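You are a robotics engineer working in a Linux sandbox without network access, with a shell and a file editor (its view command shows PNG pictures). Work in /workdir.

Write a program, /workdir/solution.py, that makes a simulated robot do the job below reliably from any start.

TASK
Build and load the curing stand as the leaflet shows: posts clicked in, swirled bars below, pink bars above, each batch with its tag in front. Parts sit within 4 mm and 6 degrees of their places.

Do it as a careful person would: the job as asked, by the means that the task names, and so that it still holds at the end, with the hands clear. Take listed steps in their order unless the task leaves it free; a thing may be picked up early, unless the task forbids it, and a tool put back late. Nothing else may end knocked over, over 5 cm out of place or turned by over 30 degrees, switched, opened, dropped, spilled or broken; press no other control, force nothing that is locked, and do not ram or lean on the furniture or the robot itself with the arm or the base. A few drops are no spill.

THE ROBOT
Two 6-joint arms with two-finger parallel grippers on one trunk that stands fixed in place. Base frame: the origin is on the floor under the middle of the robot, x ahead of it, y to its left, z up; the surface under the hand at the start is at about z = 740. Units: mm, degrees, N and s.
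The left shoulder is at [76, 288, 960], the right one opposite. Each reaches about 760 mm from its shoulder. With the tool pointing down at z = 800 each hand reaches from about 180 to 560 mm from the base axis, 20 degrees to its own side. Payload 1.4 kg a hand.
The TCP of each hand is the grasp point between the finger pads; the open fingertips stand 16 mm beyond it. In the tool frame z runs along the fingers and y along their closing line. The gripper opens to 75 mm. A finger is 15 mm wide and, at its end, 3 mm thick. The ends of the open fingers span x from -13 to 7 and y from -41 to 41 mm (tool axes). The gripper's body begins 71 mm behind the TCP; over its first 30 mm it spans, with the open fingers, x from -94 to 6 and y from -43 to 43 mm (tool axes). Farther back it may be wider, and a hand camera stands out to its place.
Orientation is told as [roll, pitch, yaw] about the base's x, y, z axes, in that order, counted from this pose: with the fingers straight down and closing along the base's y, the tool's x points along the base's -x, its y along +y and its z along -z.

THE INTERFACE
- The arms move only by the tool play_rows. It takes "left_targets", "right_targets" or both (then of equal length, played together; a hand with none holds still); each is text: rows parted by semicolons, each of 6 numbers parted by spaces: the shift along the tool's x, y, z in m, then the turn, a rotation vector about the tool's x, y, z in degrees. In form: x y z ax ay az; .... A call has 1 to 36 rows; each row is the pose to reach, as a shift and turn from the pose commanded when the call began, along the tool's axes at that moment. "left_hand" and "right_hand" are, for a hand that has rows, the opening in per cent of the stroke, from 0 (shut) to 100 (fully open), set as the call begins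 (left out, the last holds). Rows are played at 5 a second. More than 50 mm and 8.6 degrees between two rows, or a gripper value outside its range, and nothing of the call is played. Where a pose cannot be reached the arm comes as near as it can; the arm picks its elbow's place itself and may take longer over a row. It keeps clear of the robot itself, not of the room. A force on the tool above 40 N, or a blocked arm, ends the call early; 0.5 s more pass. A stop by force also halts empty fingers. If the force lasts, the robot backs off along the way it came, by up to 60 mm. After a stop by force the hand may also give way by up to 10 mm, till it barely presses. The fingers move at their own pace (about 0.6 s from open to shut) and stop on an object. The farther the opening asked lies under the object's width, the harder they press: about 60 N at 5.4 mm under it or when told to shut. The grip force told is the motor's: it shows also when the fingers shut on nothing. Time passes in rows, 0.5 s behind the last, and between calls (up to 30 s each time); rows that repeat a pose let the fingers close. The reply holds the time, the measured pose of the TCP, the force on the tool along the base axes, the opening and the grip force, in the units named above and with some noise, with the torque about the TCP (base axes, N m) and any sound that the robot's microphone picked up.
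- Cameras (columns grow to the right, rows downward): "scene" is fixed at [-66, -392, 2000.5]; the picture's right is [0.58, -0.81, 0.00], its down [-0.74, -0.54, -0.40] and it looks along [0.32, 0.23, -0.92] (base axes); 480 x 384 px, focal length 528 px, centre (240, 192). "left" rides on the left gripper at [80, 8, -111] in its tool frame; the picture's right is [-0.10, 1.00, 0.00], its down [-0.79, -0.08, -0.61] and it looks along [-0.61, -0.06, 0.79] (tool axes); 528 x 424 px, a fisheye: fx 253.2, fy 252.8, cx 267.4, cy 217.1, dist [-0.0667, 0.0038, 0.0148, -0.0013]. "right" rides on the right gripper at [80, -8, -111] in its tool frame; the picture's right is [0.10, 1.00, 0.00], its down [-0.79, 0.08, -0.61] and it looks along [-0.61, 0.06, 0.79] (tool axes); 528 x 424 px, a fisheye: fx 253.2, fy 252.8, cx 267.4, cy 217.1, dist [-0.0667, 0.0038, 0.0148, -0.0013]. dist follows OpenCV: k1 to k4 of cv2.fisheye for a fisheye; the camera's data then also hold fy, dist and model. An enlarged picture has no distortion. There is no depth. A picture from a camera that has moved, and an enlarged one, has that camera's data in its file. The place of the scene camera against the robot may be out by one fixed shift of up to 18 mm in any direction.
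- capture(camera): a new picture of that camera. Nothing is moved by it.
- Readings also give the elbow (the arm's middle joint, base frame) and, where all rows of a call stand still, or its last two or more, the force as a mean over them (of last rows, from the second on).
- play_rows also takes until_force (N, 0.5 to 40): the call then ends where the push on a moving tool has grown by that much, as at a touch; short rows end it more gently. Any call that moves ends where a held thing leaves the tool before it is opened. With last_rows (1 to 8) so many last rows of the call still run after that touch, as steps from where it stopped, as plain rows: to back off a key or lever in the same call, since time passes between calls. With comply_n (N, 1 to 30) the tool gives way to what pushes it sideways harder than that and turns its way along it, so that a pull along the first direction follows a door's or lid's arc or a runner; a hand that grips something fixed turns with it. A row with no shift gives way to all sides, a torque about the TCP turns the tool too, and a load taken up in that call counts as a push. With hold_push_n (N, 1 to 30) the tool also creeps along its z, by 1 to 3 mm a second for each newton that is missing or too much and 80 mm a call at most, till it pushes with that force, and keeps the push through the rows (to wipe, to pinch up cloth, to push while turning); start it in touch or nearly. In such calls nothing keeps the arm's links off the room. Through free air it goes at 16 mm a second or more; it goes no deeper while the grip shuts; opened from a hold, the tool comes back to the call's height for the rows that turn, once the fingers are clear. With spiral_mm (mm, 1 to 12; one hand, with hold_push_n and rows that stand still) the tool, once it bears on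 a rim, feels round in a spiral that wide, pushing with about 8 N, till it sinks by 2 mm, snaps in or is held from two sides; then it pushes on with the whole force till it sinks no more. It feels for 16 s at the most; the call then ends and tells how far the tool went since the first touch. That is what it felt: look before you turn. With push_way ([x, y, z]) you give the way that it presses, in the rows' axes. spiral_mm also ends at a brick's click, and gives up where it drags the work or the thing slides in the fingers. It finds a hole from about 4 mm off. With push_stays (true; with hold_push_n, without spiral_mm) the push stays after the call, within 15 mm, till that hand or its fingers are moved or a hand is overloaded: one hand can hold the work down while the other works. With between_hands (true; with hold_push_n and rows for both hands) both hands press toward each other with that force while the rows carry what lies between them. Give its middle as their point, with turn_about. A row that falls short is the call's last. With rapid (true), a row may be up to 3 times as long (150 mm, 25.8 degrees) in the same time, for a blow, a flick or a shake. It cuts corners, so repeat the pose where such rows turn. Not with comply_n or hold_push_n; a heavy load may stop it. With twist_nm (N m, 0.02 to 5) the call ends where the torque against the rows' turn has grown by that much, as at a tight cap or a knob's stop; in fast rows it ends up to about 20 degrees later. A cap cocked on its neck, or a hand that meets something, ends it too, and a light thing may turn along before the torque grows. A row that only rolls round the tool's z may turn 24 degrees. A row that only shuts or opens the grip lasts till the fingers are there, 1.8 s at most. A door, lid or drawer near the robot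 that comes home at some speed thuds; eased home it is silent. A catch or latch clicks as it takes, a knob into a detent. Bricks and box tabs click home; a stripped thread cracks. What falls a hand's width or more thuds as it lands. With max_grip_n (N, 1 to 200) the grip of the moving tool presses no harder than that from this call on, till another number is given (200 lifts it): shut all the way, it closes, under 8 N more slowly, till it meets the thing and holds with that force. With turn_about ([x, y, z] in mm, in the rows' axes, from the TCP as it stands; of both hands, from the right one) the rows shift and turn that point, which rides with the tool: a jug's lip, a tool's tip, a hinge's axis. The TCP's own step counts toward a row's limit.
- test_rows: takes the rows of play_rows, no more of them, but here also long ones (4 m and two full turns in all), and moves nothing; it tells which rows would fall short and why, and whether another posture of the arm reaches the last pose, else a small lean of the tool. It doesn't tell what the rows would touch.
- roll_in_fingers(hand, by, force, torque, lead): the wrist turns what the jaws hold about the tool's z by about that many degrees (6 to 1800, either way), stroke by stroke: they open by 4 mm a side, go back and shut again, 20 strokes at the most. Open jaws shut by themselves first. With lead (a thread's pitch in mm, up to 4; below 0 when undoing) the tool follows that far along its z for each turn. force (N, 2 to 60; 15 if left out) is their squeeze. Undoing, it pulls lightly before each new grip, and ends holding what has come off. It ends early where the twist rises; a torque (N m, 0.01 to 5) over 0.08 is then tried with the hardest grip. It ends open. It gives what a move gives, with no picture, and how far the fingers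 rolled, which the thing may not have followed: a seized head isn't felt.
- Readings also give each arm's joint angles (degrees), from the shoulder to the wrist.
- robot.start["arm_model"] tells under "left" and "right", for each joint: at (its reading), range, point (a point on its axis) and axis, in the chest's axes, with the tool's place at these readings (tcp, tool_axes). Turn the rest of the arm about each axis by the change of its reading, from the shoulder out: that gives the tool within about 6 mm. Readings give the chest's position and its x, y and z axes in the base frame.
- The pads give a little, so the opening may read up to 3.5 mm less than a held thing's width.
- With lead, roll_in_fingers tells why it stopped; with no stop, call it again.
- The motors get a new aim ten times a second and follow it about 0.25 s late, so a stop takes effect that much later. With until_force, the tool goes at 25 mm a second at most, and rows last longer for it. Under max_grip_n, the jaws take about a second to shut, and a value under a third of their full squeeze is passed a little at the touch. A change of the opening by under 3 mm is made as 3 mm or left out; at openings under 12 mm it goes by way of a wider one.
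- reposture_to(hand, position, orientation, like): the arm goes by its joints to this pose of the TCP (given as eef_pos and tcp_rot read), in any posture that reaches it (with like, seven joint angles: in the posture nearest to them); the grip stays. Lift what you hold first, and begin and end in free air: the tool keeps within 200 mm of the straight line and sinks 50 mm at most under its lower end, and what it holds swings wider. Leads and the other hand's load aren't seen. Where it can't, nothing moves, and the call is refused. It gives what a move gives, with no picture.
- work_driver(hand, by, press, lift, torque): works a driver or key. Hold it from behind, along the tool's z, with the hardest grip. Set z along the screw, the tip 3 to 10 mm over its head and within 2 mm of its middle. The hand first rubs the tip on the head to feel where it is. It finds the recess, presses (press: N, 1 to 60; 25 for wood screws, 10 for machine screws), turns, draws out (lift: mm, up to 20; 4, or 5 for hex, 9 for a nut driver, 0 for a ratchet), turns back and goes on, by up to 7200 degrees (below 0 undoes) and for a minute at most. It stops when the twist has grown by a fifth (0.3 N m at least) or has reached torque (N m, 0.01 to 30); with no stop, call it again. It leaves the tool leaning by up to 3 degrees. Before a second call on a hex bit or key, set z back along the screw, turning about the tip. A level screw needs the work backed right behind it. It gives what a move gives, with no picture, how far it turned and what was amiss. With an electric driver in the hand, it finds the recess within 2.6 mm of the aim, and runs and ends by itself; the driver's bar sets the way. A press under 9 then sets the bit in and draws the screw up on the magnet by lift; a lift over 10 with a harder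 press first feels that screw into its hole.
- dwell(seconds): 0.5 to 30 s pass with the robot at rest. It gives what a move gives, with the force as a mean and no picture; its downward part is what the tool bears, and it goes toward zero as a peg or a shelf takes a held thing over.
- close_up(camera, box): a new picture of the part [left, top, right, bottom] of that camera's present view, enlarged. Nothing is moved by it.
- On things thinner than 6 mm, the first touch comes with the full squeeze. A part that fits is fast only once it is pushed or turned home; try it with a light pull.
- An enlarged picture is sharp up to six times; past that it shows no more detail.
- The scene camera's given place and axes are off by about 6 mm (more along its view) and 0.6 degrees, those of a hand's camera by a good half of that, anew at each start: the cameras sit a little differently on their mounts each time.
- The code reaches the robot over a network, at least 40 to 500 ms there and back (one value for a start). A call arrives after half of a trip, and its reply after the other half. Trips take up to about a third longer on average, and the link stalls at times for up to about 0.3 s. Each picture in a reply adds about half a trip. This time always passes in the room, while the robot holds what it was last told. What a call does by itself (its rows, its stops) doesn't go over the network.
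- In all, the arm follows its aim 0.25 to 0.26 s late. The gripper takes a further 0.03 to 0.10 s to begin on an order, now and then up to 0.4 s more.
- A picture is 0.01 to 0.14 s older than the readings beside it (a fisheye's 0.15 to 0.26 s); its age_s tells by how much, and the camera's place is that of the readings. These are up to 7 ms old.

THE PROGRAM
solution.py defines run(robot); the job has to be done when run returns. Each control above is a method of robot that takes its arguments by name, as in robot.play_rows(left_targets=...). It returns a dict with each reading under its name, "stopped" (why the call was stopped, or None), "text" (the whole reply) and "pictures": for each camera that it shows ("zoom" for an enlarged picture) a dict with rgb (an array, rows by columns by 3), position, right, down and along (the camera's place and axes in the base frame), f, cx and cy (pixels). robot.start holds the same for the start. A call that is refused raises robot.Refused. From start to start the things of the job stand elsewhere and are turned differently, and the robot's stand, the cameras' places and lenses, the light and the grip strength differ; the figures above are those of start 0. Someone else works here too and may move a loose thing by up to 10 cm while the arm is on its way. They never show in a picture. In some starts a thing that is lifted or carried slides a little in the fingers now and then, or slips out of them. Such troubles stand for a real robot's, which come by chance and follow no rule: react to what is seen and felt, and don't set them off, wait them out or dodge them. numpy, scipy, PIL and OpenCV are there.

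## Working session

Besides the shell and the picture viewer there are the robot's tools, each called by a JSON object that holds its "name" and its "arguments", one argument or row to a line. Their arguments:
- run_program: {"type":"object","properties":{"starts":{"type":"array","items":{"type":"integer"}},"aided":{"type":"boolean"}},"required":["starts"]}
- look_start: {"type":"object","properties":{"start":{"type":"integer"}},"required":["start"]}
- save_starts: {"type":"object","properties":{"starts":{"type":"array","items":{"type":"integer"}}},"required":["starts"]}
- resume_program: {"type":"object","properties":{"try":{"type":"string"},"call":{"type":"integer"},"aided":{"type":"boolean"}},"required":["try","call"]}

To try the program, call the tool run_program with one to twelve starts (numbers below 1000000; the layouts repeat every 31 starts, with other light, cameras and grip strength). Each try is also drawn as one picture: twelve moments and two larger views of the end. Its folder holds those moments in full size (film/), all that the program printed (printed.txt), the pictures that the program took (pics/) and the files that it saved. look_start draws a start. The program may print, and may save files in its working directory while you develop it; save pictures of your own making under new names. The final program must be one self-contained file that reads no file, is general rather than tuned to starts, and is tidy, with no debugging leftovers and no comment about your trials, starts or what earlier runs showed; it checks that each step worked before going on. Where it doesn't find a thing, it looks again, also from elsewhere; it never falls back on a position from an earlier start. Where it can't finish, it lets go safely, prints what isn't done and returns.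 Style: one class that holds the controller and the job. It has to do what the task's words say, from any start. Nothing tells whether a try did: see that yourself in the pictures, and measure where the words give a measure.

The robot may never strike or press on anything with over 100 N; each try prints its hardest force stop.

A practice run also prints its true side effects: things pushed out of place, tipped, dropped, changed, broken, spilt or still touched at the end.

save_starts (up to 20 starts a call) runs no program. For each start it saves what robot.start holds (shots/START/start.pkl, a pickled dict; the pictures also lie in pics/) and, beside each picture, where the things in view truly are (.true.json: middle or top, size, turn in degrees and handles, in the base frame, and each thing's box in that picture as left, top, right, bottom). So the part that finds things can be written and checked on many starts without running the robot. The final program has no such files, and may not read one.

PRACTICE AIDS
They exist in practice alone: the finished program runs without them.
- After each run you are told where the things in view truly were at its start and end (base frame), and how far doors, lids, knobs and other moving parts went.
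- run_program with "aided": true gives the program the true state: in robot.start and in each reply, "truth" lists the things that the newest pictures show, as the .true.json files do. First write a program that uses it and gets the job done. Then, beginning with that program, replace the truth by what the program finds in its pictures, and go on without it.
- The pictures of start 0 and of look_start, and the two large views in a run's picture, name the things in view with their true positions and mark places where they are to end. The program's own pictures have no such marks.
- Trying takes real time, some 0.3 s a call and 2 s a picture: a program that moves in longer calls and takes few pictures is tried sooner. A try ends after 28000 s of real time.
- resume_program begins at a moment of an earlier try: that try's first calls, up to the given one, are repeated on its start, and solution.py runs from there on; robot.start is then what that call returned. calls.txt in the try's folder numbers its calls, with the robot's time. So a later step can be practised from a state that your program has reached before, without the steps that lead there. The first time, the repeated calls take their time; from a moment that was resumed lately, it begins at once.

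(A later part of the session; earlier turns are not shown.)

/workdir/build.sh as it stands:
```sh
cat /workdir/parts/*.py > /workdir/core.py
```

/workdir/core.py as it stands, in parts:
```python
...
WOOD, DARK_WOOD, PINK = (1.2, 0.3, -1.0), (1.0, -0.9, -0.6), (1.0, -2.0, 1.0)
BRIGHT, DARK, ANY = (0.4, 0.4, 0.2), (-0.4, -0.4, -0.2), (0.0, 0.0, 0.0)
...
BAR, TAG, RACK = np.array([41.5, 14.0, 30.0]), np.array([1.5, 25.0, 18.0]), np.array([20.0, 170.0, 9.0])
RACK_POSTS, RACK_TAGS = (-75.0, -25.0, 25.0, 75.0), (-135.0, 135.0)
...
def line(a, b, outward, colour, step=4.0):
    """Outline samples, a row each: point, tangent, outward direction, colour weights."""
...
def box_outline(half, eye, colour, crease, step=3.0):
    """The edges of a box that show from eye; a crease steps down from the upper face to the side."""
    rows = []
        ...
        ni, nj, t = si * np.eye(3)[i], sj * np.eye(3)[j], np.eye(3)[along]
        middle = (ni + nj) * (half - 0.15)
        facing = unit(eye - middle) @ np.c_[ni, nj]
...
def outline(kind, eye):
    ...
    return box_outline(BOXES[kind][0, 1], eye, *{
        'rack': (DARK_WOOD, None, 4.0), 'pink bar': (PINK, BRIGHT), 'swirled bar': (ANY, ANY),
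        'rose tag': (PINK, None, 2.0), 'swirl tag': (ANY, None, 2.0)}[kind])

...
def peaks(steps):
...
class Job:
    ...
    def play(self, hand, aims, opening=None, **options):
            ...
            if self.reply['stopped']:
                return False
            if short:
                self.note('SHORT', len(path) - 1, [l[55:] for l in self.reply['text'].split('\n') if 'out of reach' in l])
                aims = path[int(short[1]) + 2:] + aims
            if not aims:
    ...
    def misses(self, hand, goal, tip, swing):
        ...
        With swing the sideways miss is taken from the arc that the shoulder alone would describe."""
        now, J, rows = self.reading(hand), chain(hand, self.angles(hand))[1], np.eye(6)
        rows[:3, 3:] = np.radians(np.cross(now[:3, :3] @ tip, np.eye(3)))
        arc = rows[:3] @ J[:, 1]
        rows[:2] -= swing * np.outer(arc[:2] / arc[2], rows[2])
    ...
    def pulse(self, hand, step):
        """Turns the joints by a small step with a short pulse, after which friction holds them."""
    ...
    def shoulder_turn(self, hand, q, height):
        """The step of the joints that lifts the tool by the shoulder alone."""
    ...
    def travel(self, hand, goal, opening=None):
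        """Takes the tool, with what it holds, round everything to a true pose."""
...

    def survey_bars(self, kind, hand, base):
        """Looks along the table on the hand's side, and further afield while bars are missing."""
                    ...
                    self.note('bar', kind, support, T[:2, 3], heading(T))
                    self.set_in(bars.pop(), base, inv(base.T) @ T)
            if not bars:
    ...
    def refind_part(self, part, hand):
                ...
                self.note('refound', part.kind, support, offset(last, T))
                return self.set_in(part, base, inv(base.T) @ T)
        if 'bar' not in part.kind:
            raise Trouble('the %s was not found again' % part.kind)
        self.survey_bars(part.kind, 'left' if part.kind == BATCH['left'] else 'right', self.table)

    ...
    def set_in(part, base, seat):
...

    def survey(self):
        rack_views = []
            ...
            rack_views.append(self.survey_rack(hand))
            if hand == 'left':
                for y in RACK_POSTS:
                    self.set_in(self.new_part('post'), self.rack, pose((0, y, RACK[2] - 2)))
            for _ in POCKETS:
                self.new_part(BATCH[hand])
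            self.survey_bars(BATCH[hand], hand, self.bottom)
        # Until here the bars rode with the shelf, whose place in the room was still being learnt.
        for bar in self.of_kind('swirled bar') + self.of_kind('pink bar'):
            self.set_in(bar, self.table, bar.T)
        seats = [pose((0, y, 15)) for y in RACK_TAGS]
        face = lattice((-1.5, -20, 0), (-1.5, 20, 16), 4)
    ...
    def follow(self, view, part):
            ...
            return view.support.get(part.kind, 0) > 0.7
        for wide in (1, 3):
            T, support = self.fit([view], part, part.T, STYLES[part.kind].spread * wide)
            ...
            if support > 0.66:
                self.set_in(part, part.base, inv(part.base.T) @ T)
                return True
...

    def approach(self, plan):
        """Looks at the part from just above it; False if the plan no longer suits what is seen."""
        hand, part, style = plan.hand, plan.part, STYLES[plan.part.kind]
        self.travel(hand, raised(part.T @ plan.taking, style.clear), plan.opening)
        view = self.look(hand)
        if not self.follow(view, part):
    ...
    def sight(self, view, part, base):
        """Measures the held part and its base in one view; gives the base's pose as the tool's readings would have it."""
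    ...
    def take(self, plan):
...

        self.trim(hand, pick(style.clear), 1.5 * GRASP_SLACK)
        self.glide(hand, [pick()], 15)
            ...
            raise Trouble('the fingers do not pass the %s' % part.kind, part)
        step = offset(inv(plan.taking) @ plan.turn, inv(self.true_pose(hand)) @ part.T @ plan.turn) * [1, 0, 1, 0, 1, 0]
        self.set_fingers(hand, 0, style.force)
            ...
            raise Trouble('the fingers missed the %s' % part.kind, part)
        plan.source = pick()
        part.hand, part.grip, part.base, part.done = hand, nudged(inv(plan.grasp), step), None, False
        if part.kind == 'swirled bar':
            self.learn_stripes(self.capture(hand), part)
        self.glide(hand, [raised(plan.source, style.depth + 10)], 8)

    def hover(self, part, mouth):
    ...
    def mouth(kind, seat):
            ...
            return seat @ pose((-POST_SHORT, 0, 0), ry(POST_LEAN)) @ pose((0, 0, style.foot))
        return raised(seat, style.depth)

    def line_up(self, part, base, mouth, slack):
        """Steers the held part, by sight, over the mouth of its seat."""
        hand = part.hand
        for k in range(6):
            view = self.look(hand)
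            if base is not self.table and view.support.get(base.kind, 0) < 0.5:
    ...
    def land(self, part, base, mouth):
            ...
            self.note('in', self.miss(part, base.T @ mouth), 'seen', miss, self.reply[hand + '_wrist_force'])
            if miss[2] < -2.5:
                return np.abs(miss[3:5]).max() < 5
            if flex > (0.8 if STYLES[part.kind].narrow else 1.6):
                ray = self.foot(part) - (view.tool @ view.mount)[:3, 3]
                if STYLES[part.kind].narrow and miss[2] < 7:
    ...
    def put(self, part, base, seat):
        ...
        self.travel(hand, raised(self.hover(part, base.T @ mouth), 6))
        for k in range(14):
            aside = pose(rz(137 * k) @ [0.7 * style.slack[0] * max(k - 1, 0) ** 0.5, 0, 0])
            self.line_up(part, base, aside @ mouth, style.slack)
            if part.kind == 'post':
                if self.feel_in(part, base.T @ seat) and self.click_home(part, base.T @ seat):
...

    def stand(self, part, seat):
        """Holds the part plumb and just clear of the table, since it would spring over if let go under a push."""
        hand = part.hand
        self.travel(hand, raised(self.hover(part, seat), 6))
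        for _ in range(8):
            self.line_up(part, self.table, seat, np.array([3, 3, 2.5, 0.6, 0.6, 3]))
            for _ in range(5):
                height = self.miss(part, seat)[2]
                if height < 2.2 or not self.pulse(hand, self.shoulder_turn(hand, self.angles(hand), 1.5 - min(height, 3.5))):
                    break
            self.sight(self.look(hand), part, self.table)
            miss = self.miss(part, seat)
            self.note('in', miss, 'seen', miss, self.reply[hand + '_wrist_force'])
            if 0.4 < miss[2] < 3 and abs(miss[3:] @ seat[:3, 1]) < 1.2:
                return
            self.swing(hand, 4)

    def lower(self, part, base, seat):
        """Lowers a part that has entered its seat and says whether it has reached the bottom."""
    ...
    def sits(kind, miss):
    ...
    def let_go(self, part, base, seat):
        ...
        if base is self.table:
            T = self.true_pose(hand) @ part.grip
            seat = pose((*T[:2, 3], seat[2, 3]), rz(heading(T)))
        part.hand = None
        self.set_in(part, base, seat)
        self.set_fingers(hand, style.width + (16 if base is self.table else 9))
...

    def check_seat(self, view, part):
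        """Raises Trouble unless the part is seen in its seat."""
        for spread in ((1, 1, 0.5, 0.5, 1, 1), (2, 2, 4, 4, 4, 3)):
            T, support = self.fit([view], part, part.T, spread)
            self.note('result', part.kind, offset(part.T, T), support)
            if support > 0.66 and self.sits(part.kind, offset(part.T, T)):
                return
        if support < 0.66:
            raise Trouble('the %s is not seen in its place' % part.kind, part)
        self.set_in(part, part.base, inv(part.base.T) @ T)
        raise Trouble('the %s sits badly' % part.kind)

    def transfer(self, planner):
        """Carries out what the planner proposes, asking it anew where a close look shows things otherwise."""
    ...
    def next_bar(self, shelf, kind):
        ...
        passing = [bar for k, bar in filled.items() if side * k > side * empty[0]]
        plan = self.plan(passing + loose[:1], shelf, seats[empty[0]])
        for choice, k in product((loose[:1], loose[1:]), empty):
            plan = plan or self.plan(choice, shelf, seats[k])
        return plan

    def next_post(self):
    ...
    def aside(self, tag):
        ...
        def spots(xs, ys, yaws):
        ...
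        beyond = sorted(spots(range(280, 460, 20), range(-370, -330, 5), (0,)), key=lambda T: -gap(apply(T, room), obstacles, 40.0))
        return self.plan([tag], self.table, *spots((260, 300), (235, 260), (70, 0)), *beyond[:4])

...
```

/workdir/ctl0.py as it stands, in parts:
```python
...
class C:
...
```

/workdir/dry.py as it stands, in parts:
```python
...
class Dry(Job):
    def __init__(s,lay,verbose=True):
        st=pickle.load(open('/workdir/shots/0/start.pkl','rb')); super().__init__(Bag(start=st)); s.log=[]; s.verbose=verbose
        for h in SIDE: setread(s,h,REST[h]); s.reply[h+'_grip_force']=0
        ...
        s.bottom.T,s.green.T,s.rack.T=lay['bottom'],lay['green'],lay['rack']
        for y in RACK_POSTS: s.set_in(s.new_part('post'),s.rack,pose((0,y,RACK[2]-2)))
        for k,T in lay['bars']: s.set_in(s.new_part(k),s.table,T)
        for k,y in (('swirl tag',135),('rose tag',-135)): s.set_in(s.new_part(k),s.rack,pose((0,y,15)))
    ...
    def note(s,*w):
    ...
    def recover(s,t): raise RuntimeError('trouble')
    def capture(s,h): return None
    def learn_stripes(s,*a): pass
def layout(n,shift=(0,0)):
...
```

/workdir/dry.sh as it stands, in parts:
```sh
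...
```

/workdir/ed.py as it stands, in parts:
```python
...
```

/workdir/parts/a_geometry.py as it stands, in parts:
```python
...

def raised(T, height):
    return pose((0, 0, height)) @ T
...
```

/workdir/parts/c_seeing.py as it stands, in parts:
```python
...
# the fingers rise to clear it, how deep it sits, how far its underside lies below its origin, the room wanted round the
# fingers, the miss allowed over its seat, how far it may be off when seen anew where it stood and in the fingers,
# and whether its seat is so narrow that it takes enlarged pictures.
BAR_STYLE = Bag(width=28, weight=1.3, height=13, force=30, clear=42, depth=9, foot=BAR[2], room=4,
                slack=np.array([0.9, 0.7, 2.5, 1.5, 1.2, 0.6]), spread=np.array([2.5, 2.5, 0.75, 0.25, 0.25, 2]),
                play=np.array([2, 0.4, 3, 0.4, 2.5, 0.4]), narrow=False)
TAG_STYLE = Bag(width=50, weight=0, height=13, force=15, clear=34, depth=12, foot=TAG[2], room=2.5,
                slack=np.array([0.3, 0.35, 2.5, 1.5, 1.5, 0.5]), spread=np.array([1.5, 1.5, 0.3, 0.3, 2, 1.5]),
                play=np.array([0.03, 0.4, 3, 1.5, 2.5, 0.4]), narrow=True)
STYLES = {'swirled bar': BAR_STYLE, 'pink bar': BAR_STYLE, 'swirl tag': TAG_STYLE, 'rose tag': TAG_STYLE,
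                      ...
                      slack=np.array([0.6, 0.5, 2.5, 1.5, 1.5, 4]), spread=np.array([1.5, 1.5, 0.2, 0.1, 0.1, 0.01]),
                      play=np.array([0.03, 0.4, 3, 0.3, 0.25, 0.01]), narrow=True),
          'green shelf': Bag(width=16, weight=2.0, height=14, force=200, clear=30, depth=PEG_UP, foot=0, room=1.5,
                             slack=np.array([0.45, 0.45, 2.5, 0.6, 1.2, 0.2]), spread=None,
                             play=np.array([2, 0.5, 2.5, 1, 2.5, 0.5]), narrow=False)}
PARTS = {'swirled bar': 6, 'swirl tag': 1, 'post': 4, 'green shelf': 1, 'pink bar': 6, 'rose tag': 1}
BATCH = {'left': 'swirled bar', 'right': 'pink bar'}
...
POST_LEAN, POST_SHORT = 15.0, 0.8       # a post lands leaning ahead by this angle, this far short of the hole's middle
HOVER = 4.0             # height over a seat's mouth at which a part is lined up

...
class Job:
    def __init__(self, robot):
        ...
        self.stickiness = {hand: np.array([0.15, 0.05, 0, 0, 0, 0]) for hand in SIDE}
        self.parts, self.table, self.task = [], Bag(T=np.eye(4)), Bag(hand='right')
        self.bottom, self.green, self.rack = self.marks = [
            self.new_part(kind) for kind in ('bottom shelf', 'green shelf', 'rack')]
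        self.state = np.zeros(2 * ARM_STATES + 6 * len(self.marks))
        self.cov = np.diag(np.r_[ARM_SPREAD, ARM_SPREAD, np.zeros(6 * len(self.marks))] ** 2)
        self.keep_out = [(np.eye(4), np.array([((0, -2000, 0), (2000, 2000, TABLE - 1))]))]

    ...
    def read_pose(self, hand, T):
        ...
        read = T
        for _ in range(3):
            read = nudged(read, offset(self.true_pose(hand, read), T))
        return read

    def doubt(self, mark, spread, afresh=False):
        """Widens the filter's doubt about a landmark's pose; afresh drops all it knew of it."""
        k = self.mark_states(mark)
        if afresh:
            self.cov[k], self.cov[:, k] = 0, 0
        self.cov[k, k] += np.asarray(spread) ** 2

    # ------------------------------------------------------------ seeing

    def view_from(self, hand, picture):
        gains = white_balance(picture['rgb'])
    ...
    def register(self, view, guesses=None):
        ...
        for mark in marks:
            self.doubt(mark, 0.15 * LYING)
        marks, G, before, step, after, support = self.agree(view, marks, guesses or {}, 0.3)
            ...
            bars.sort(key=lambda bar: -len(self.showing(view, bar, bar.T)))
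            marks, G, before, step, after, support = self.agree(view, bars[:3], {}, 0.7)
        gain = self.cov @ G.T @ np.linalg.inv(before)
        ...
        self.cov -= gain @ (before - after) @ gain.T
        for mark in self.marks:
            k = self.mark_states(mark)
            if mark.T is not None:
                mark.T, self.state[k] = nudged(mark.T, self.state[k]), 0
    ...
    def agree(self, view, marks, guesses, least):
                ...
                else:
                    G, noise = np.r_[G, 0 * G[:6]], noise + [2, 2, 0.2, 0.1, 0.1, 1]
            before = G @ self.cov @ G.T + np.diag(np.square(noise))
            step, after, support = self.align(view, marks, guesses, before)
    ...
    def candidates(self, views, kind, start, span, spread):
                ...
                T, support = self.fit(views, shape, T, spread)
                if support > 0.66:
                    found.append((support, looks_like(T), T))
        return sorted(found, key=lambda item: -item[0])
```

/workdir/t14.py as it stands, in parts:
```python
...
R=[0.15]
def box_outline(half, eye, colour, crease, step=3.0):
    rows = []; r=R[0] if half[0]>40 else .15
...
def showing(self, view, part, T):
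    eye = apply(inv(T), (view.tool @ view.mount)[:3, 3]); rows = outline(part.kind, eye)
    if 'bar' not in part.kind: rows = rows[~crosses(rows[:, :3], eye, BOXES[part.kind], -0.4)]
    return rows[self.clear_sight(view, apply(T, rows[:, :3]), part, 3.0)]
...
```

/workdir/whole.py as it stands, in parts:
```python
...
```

```bash
cd /workdir; cp -r parts parts_bak2; cat > /tmp/e7.py <<'EOF'
import sys; sys.path.insert(0,'/workdir')
from ed import *
# table frame in the filter
sub(A,"def raised(T, height):",'''def carried(arm):
    """The matrix that turns a body's step into the step of a point at arm from its origin."""
    rows = np.eye(6)
    rows[:3, 3:] = np.radians(np.cross(arm, np.eye(3)))
    return rows


def raised(T, height):''')
sub(D,"""        now, J, rows = self.reading(hand), chain(hand, self.angles(hand))[1], np.eye(6)
        rows[:3, 3:] = np.radians(np.cross(now[:3, :3] @ tip, np.eye(3)))
""","""        now, J = self.reading(hand), chain(hand, self.angles(hand))[1]
        rows = riding(now[:3, :3] @ tip)
""")
sub(A,"def carried(arm):","def riding(arm):")
sub(C,"""        self.parts, self.table, self.task = [], Bag(T=np.eye(4)), Bag(hand='right')
""","""        self.parts, self.task = [], Bag(hand='right')
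""")
sub(C,"""        self.state = np.zeros(2 * ARM_STATES + 6 * len(self.marks))
        self.cov = np.diag(np.r_[ARM_SPREAD, ARM_SPREAD, np.zeros(6 * len(self.marks))] ** 2)
""","""        self.table = Bag(T=None, number=len(self.marks))
        self.cov = np.diag(np.r_[ARM_SPREAD, ARM_SPREAD, np.zeros(6 * len(self.marks) + 6)] ** 2)
        self.state = np.zeros(len(self.cov))
""")
sub(C,"""    # ------------------------------------------------------------ seeing
""",'''    def pin_table(self):
        """Gives the table the frame of the bottom shelf as it lies now, so that what is learnt later moves both alike."""
        source = np.arange(len(self.state))
        source[self.mark_states(self.table)] = self.mark_states(self.bottom)
        self.table.T, self.cov = self.bottom.T, self.cov[np.ix_(source, source)]

    # ------------------------------------------------------------ seeing
''')
sub(C,"self.doubt(mark, 0.15 * LYING)","self.doubt(mark, (0.05 if mark is self.rack else 0.15) * LYING)")
sub(C,"self.agree(view, bars[:3], {}, 0.7)","self.agree(view, bars[:3], {}, 0.55)")
sub(C,"""        for mark in self.marks:
            k = self.mark_states(mark)
""","""        for mark in self.marks + [self.table]:
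            k = self.mark_states(mark)
""")
sub(C,"""                    G, noise = np.r_[G, 0 * G[:6]], noise + [2, 2, 0.2, 0.1, 0.1, 1]
""","""                    rows = riding(mark.T[:3, 3] - self.table.T[:3, 3]) @ np.eye(len(self.state))[self.mark_states(self.table)]
                    G, noise = np.r_[G, rows], noise + [2, 2, 0.2, 0.1, 0.1, 1]
""")
sub(E,"def survey_bars(self, kind, hand, base):","def survey_bars(self, kind, hand):")
sub(E,"self.set_in(bars.pop(), base, inv(base.T) @ T)","self.set_at(bars.pop(), self.table, T)")
sub(E,"'left' if part.kind == BATCH['left'] else 'right', self.table)","'left' if part.kind == BATCH['left'] else 'right')")
sub(E,"return self.set_in(part, base, inv(base.T) @ T)","return self.set_at(part, base, T)")
sub(E,"""    def survey(self):""",'''    def set_at(self, part, base, T):
        self.set_in(part, base, inv(base.T) @ T)

    def survey(self):''')
sub(E,"""            if hand == 'left':
                for y""","""            if hand == 'left':
                self.pin_table()
                for y""")
sub(E,"self.survey_bars(BATCH[hand], hand, self.bottom)","self.survey_bars(BATCH[hand], hand)")
between(E,"        # Until here the bars rode","        seats = [pose((0, y, 15))","")
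sub(F,"self.set_in(part, part.base, inv(part.base.T) @ T)","self.set_at(part, part.base, T)",0)
sub(F,"""            seat = pose((*T[:2, 3], seat[2, 3]), rz(heading(T)))
""","""            T = inv(base.T) @ T
            seat = pose((*T[:2, 3], seat[2, 3]), rz(heading(T)))
""")
sub(F,"""            T = self.true_pose(hand) @ part.grip
            T = inv(base.T) @ T
""","""            T = inv(base.T) @ self.true_pose(hand) @ part.grip
""")
sub(F,"""        return self.plan([tag], self.table, *spots((260, 300), (235, 260), (70, 0)), *beyond[:4])""",
"""        return self.plan([tag], self.table, *(inv(self.table.T) @ T for T in spots((260, 300), (235, 260), (70, 0)) + beyond[:4]))""")
between(F,"    def stand(self, part, seat):","    def lower(",'''    def stand(self, part, seat):
        """Holds the part plumb and just clear of the table, since it would spring over if let go under a push."""
        hand = part.hand
        self.travel(hand, raised(self.hover(part, self.table.T @ seat), 6))
        for _ in range(8):
            self.line_up(part, self.table, seat, np.array([3, 3, 2.5, 0.6, 0.6, 3]))
            for _ in range(5):
                height = self.miss(part, self.table.T @ seat)[2]
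                if height < 2.2 or not self.pulse(hand, self.shoulder_turn(hand, self.angles(hand), 1.5 - min(height, 3.5))):
                    break
            place = self.sight(self.look(hand), part, self.table) @ seat
            miss = self.miss(part, place)
            self.note('in', miss, 'seen', miss, self.reply[hand + '_wrist_force'])
            if 0.4 < miss[2] < 3 and abs(miss[3:] @ place[:3, 1]) < 1.2:
                return
            self.swing(hand, 4)

''')

# bars look a little smaller than they are
sub(B,"middle = (ni + nj) * (half - 0.15)","middle = (ni + nj) * (half - (0.27 if half is BAR else 0.15))")
sub(B,"def box_outline(half, eye, colour, crease, step=3.0):","def box_outline(half, eye, colour, crease, step, inset):")
sub(B,"(half - (0.27 if half is BAR else 0.15))","(half - inset)")
sub(B,'''from eye; a crease steps down from the upper face to the side."""''','''from eye, inset for their rounding; a crease steps down from the top to the side."""''')
sub(B,"""        'rack': (DARK_WOOD, None, 4.0), 'pink bar': (PINK, BRIGHT), 'swirled bar': (ANY, ANY),
        'rose tag': (PINK, None, 2.0), 'swirl tag': (ANY, None, 2.0)}[kind])""","""        'rack': (DARK_WOOD, None, 4, 0.15), 'pink bar': (PINK, BRIGHT, 3, 0.25), 'swirled bar': (ANY, ANY, 3, 0.3),
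        'rose tag': (PINK, None, 2, 0.15), 'swirl tag': (ANY, None, 2, 0.15)}[kind])""")
sub(B,"rows = rows","rows = rows") if False else None
sub(C,"BOXES[part.kind], -0.4)]","BOXES[part.kind], -0.5)]")

# thresholds by kind
sub(C,"PARTS = {","""# The share of its outline that has to be borne out for a part to count as seen.
PROOF = {'swirled bar': 0.7, 'pink bar': 0.5, 'swirl tag': 0.7, 'rose tag': 0.6, 'post': 0.55, 'green shelf': 0.66}
PARTS = {""")
sub(C,"""                if support > 0.66:
                    found.append((support, looks_like(T), T))""","""                if support > PROOF.get(looks_like(T), 1) + 0.08:
                    found.append((support, looks_like(T), T))""")
between(F,"        for wide in (1, 3):","    def approach(",'''        for wide, proof in ((1, 0.8), (3, PROOF[part.kind])):
            T, support = self.fit([view], part, part.T, STYLES[part.kind].spread * wide)
            self.note('follow', part.kind, part.number, offset(part.T, T), support)
            fits.append((support, T))
            if support > 0.8:
                break
        support, T = max(fits, key=lambda fit: fit[0])
        if support > PROOF[part.kind]:
            self.set_at(part, part.base, T)
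        return support > PROOF[part.kind]

''')
sub(F,"        for wide, proof in ((1, 0.8), (3, PROOF[part.kind])):\n","        fits = []\n        for wide in (1, 3):\n")
sub(F,"fits.append((support, T))","fits.append((support - 0.02 * (wide - 1), T))")
between(F,"    def check_seat(","    def transfer(",'''    def check_seat(self, view, part):
        """Raises Trouble unless the part is seen in its seat; another pose has to fit clearly better to be believed."""
        fits = [self.fit([view], part, part.T, spread) for spread in ((1, 1, 0.5, 0.5, 1, 1), (2, 2, 4, 4, 4, 3))]
        T, support = max(fits, key=lambda fit: fit[1] + 0.2 * self.sits(part.kind, offset(part.T, fit[0])))
        self.note('result', part.kind, offset(part.T, T), support)
        if support < PROOF[part.kind] - 0.1:
            raise Trouble('the %s is not seen in its place' % part.kind, part)
        if not self.sits(part.kind, offset(part.T, T)):
            self.set_at(part, part.base, T)
            raise Trouble('the %s sits badly' % part.kind)

''')
sub(F,"        part.hand = None\n        self.set_in(part, base, seat)","        part.hand = part.stripes = None\n        self.set_in(part, base, seat)")

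# taking
between(F,"        self.trim(hand, pick(style.clear), 1.5 * GRASP_SLACK)","        step = offset(inv(plan.taking)",'''        for _ in range(3):
            self.trim(hand, pose(aside) @ pick(style.clear), 1.5 * GRASP_SLACK)
            self.glide(hand, [pose(aside) @ pick()], 15)
            miss, across = offset(pick(), self.true_pose(hand)), unit(pick()[:3, 1] * [1, 1, 0])
            if miss[2] < 9:
                break
            self.note('BLOCKED', miss)
            aside = across * np.clip((aside - 0.6 * miss[:3]) @ across, -3, 3)
            self.glide(hand, [pose(aside) @ pick(style.clear)], 15)
        else:
            raise Trouble('the fingers do not pass the %s' % part.kind, part)
        self.trim(hand, pick(), GRASP_SLACK, pulses=5)
        self.note('at grasp', offset(pick(), self.true_pose(hand)))
''')
sub(F,"""        hand, part, style = plan.hand, plan.part, STYLES[plan.part.kind]

        def pick(""","""        hand, part, style, aside = plan.hand, plan.part, STYLES[plan.part.kind], np.zeros(3)

        def pick(""")
sub(F,"""        plan.source = pick()
        part.hand, part.grip, part.base, part.done = hand, nudged(inv(plan.grasp), step), None, False
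        if part.kind == 'swirled bar':
            self.learn_stripes(self.capture(hand), part)
""","""        plan.source, from_table = pick(), part.base is self.table
        part.hand, part.grip, part.base, part.done = hand, nudged(inv(plan.grasp), step), None, False
        if part.kind == 'swirled bar':
            view = self.look(hand)
            if from_table:
                self.find_foot(view, part)
            self.learn_stripes(view, part)
""")
sub(C,"    def learn_stripes(",'''    def find_foot(self, view, bar):
        """Corrects the grip of a bar that still stands on the table: its near end begins at the outermost edge."""
        T, (x, _, z) = view.tool @ bar.grip, BAR
        T[2, 3] = TABLE + np.abs(T[2, :3]) @ BAR
        steps, J = self.scan(self.enlarged(view, apply(T, (-x, 0, -z))), line((-x, -10, -z), (-x, 10, -z), (-1, 0, -1), ANY, 1), T, 27)
        peak = peaks(np.median(steps, 0)[None])[0]
        pixels = (np.nonzero(peak >= min(2.2 * np.median(steps[:, -20:]), peak.max()))[0][-1] - len(peak) // 2) / 2
        shift = pixels / (J[:, :3].mean(0) @ T[:3, 0])
        self.note('foot', T[2, 3] - (view.tool @ bar.grip)[2, 3], shift)
        bar.grip = inv(view.tool) @ T @ pose((shift if abs(shift) < 5 else 0, 0, 0))

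    def learn_stripes(''')

# landing
sub(F,"""        hand = part.hand
        for _ in range(3):
            self.swing(hand, min(-6 - self.miss(part, base.T @ mouth)[2], -5))""","""        hand, before = part.hand, np.inf
        for _ in range(3):
            self.swing(hand, min(-7 - self.miss(part, base.T @ mouth)[2], -5))""")
sub(F,"""            if miss[2] < -2.5:
                return""","""            if miss[2] < -3:
                return""")
sub(F,"""            if flex > (0.8 if STYLES[part.kind].narrow else 1.6):
""","""            if flex > (0.8 if STYLES[part.kind].narrow else 1.6) or before - 0.7 < miss[2] < 1:
""")
sub(F,"""                break
        return False

    def feel_in""","""                break
            before = miss[2]
        return False

    def feel_in""")
sub(F,"""        for k in range(14):
            aside = pose(rz(137 * k) @ [0.7 * style.slack[0] * max(k - 1, 0) ** 0.5, 0, 0])
            self.line_up(part, base, aside @ mouth, style.slack)
""","""        for aside in SEARCH * style.stride:
            self.line_up(part, base, pose((*aside, 0)) @ mouth, style.slack)
""")
sub(F,"        return raised(seat, style.depth)","        return pose((BAR_AHEAD * ('bar' in kind), 0, style.depth)) @ seat")
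sub(C,"HOVER = 4.0 ","""BAR_AHEAD = 1.0         # a bar is lined up so far ahead, since it draws back as it comes down
SEARCH = np.array([(0, 0), (1, 0), (-1, 0), (2, 0), (-2, 0), (0, 1), (0, -1), (1, -1), (-1, 1), (1, 1), (-1, -1), (0, 0)])
HOVER = 4.0 """)
sub(C,"play=np.array([2, 0.4, 3, 0.4, 2.5, 0.4]), narrow=False)","play=np.array([2, 0.4, 3, 0.4, 2.5, 0.4]), stride=(2.2, 1.2), narrow=False)")
sub(C,"play=np.array([0.03, 0.4, 3, 1.5, 2.5, 0.4]), narrow=True)","play=np.array([0.03, 0.4, 3, 1.5, 2.5, 0.4]), stride=(0.35, 0.5), narrow=True)")
sub(C,"play=np.array([0.03, 0.4, 3, 0.3, 0.25, 0.01]), narrow=True)","play=np.array([0.03, 0.4, 3, 0.3, 0.25, 0.01]), stride=(0.7, 0.9), narrow=True)")
sub(C,"play=np.array([2, 0.5, 2.5, 1, 2.5, 0.5]), narrow=False)","play=np.array([2, 0.5, 2.5, 1, 2.5, 0.5]), stride=(0.6, 0.8), narrow=False)")
sub(C,"""# fingers, the miss allowed over its seat, how far it may be off when seen anew where it stood and in the fingers,
# and whether""","""# fingers, the miss allowed over its seat, how far it may be off when seen anew where it stood and in the fingers,
# the steps in which its seat is sought, and whether""")
sub(F,"""        plan = self.plan(passing + loose[:1], shelf, seats[empty[0]])
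        for choice, k in product((loose[:1], loose[1:]), empty):
            plan = plan or self.plan(choice, shelf, seats[k])
        return plan
""","""        plan = self.plan(passing + loose, shelf, seats[empty[0]])
        for k in empty[1:]:
            plan = plan or self.plan(loose, shelf, seats[k])
        return plan
""")
EOF
python3 /tmp/e7.py; sh build.sh; python3 - <<'EOF'
s=open('/workdir/dry.py').read()
s=s.replace("        for y in RACK_POSTS:","        s.pin_table()\n        for y in RACK_POSTS:").replace("s.set_in(s.new_part(k),s.table,T)","s.set_at(s.new_part(k),s.table,T)").replace("    def capture(","    def find_foot(s,*a): pass\n    def capture(")
open('/workdir/dry.py','w').write(s)
EOF
time sh dry.sh
```

```text
0 OK 5s sw13Rt10l14 sw14Rt10 sw15Rt20 sw16Lt28 sw17Lt20 sw18Lt10 sw19Lt20l-6 ro20Rt20l6 po6Lt29 po3Rt15 po5Rt22 po4Rt15 gr1Rt0 pi7Rt28l-7 pi8Rt10 pi9Rt10 pi10Rt10 pi11Rt10 pi12Rt10 ro20Rt20
1 OK 13s sw13Lt35 sw14Lt20 sw15Lt20 sw16Lt10 sw17Lt10 sw18Lt20 sw19Lt20l-6 ro20Rt30l3~ po6Lt29 po3Rt36 po5Lt29 po4Rt36 gr1Lt15 pi7Lt20 pi8Lt35l14 pi9Rt35 pi10Rt28 pi11Rt20 pi12Rt10l7 ro20Lt20
2 OK 6s sw13Rt28l14 sw14Lt28 sw15Lt20 sw16Lt10 sw17Lt10 sw18Lt20 sw19Lt20l-6 ro20Rt25l6 po6Lt22 po3Rt15 po5Lt29 po4Rt22 gr1Rt0@0,-48,14~ pi8Rt35 pi9Rt28 pi7Rt20l21 pi10Rt10 pi11Rt10 pi12Rt10 ro20Lt20
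3 OK 11s sw13Rt28 sw15Rt35l-7 sw14Lt28 sw16Lt20 sw17Lt10 sw18Lt28 sw19Lt25l-6 ro20Rt25l6 po6Lt36 po3Rt29 po5Lt36~ po4Rt36 gr1Rt15~ pi7Lt35l14~ pi8Rt35 pi9Rt28 pi10Rt20 pi11Rt20 pi12Rt20 ro20Lt20
4 OK 8s sw14Lt10 sw13Lt20l14 sw15Lt10 sw16Lt10 sw17Lt10 sw18Lt10 sw19Lt20l-6 ro20Rt20l6 po6Lt15 po3Rt29 po5Lt22 po4Lt29 gr1Lt0 pi7Lt10l-7 pi8Lt28 pi9Lt20 pi10Rt28 pi11Rt20 pi12Rt10 ro20Rt20
5 OK 8s sw14Rt20 sw15Rt35 sw13Lt35l-7 sw16Lt20 sw17Lt10 sw18Lt10 sw19Lt20l-6 ro20Rt20l6 po6Lt29 po3Rt15 po5Lt36 po4Rt15 gr1Rt0 pi8Rt20 pi7Rt20l-14 pi9Rt10 pi10Rt10 pi11Rt10 pi12Rt0l7 ro20Rt20
6 OK 17s sw13Lt20l7 sw14Lt10 sw15Lt10 sw16Lt10 sw17Lt10 sw18Lt20 sw19Lt20l-6 ro20Rt20l6 po6Lt22 po3Rt36 po5Lt29 po4Rt36 gr1Lt0! pi8Lt20 pi9Lt28 pi10Lt20l21~ pi11Rt28~ pi12Rt28 pi7Rt28l14@-20,0,22~ ro20Rt25
7 OK 5s sw13Rt28l7 sw14Rt10 sw15Lt28 sw16Lt20 sw17Lt10 sw18Lt10 sw19Lt40 ro20Rt20l6 po6Lt29 po3Rt15 po5Lt36 po4Rt22 gr1Rt0 pi7Rt28l-7 pi8Rt20l7 pi9Rt10 pi10Rt10 pi11Rt10 pi12Rt10 ro20Rt20
8 OK 7s sw13Lt20l-14 sw14Lt10 sw15Lt10 sw16Lt10 sw17Lt10 sw18Lt10 sw19Lt20l-6 ro20Rt20l6 po6Lt15 po3Rt29 po5Lt22 po4Rt36 gr1Lt0 pi7Lt28l-7 pi8Lt20 pi9Lt20l14 pi10Rt28 pi11Rt20 pi12Rt10 ro20Rt20
9 OK 16s sw13Rt10 sw14Rt20 sw15Rt20 sw16Rt35l-7 sw17Lt28 sw18Lt28l7 sw19Lt40 ro20Rt20l6 po6Lt43~ po3Rt22 po5Rt36 po4Rt29 gr1Rt10 pi7Rt28 pi8Rt20 pi9Rt10 pi10Rt10 pi11Rt10 pi12Rt20l-14 ro20Rt20
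real	0m53.675s
user	1m37.336s
sys	0m0.058s
```

```bash
cd /workdir && ls && wc -l parts/*.py core.py dev.py whole.py
```

```text
__pycache__
an1.py
an2.py
an3.py
build.sh
core.py
core_run031.py
core_run033.py
crop.py
ctl0.py
dev.py
dry.py
dry.sh
ed.py
exp1.py
exp2.py
exp3.py
gc.py
kin.py
ld.py
leans.py
lg.sh
lib0.py
log.txt
log6.pkl
mont.py
off.py
parts
parts_bak1
parts_bak2
pics
posts_only.py
pulses.pkl
runs
seen.py
shots
sl.py
solution.py
st.py
start0
sups.py
t1.py
t10.py
t11.py
t12.py
t13.py
t14.py
t2.py
t3.py
t4.py
t5.py
t6.py
t7.py
t8.py
t9.py
v
v1.py
v10.py
v11.py
v2.py
v3.py
v4.py
v5.py
v6.py
v7.py
v8.py
v9.py
vis0.py
w1.py
w2.py
w3.py
whole.py
z1.py
zc.py
   133 parts/a_geometry.py
   325 parts/b_models.py
   420 parts/c_seeing.py
   232 parts/d_moving.py
   141 parts/e_job.py
   459 parts/f_job.py
  1710 core.py
    73 dev.py
     4 whole.py
  3497 total
```

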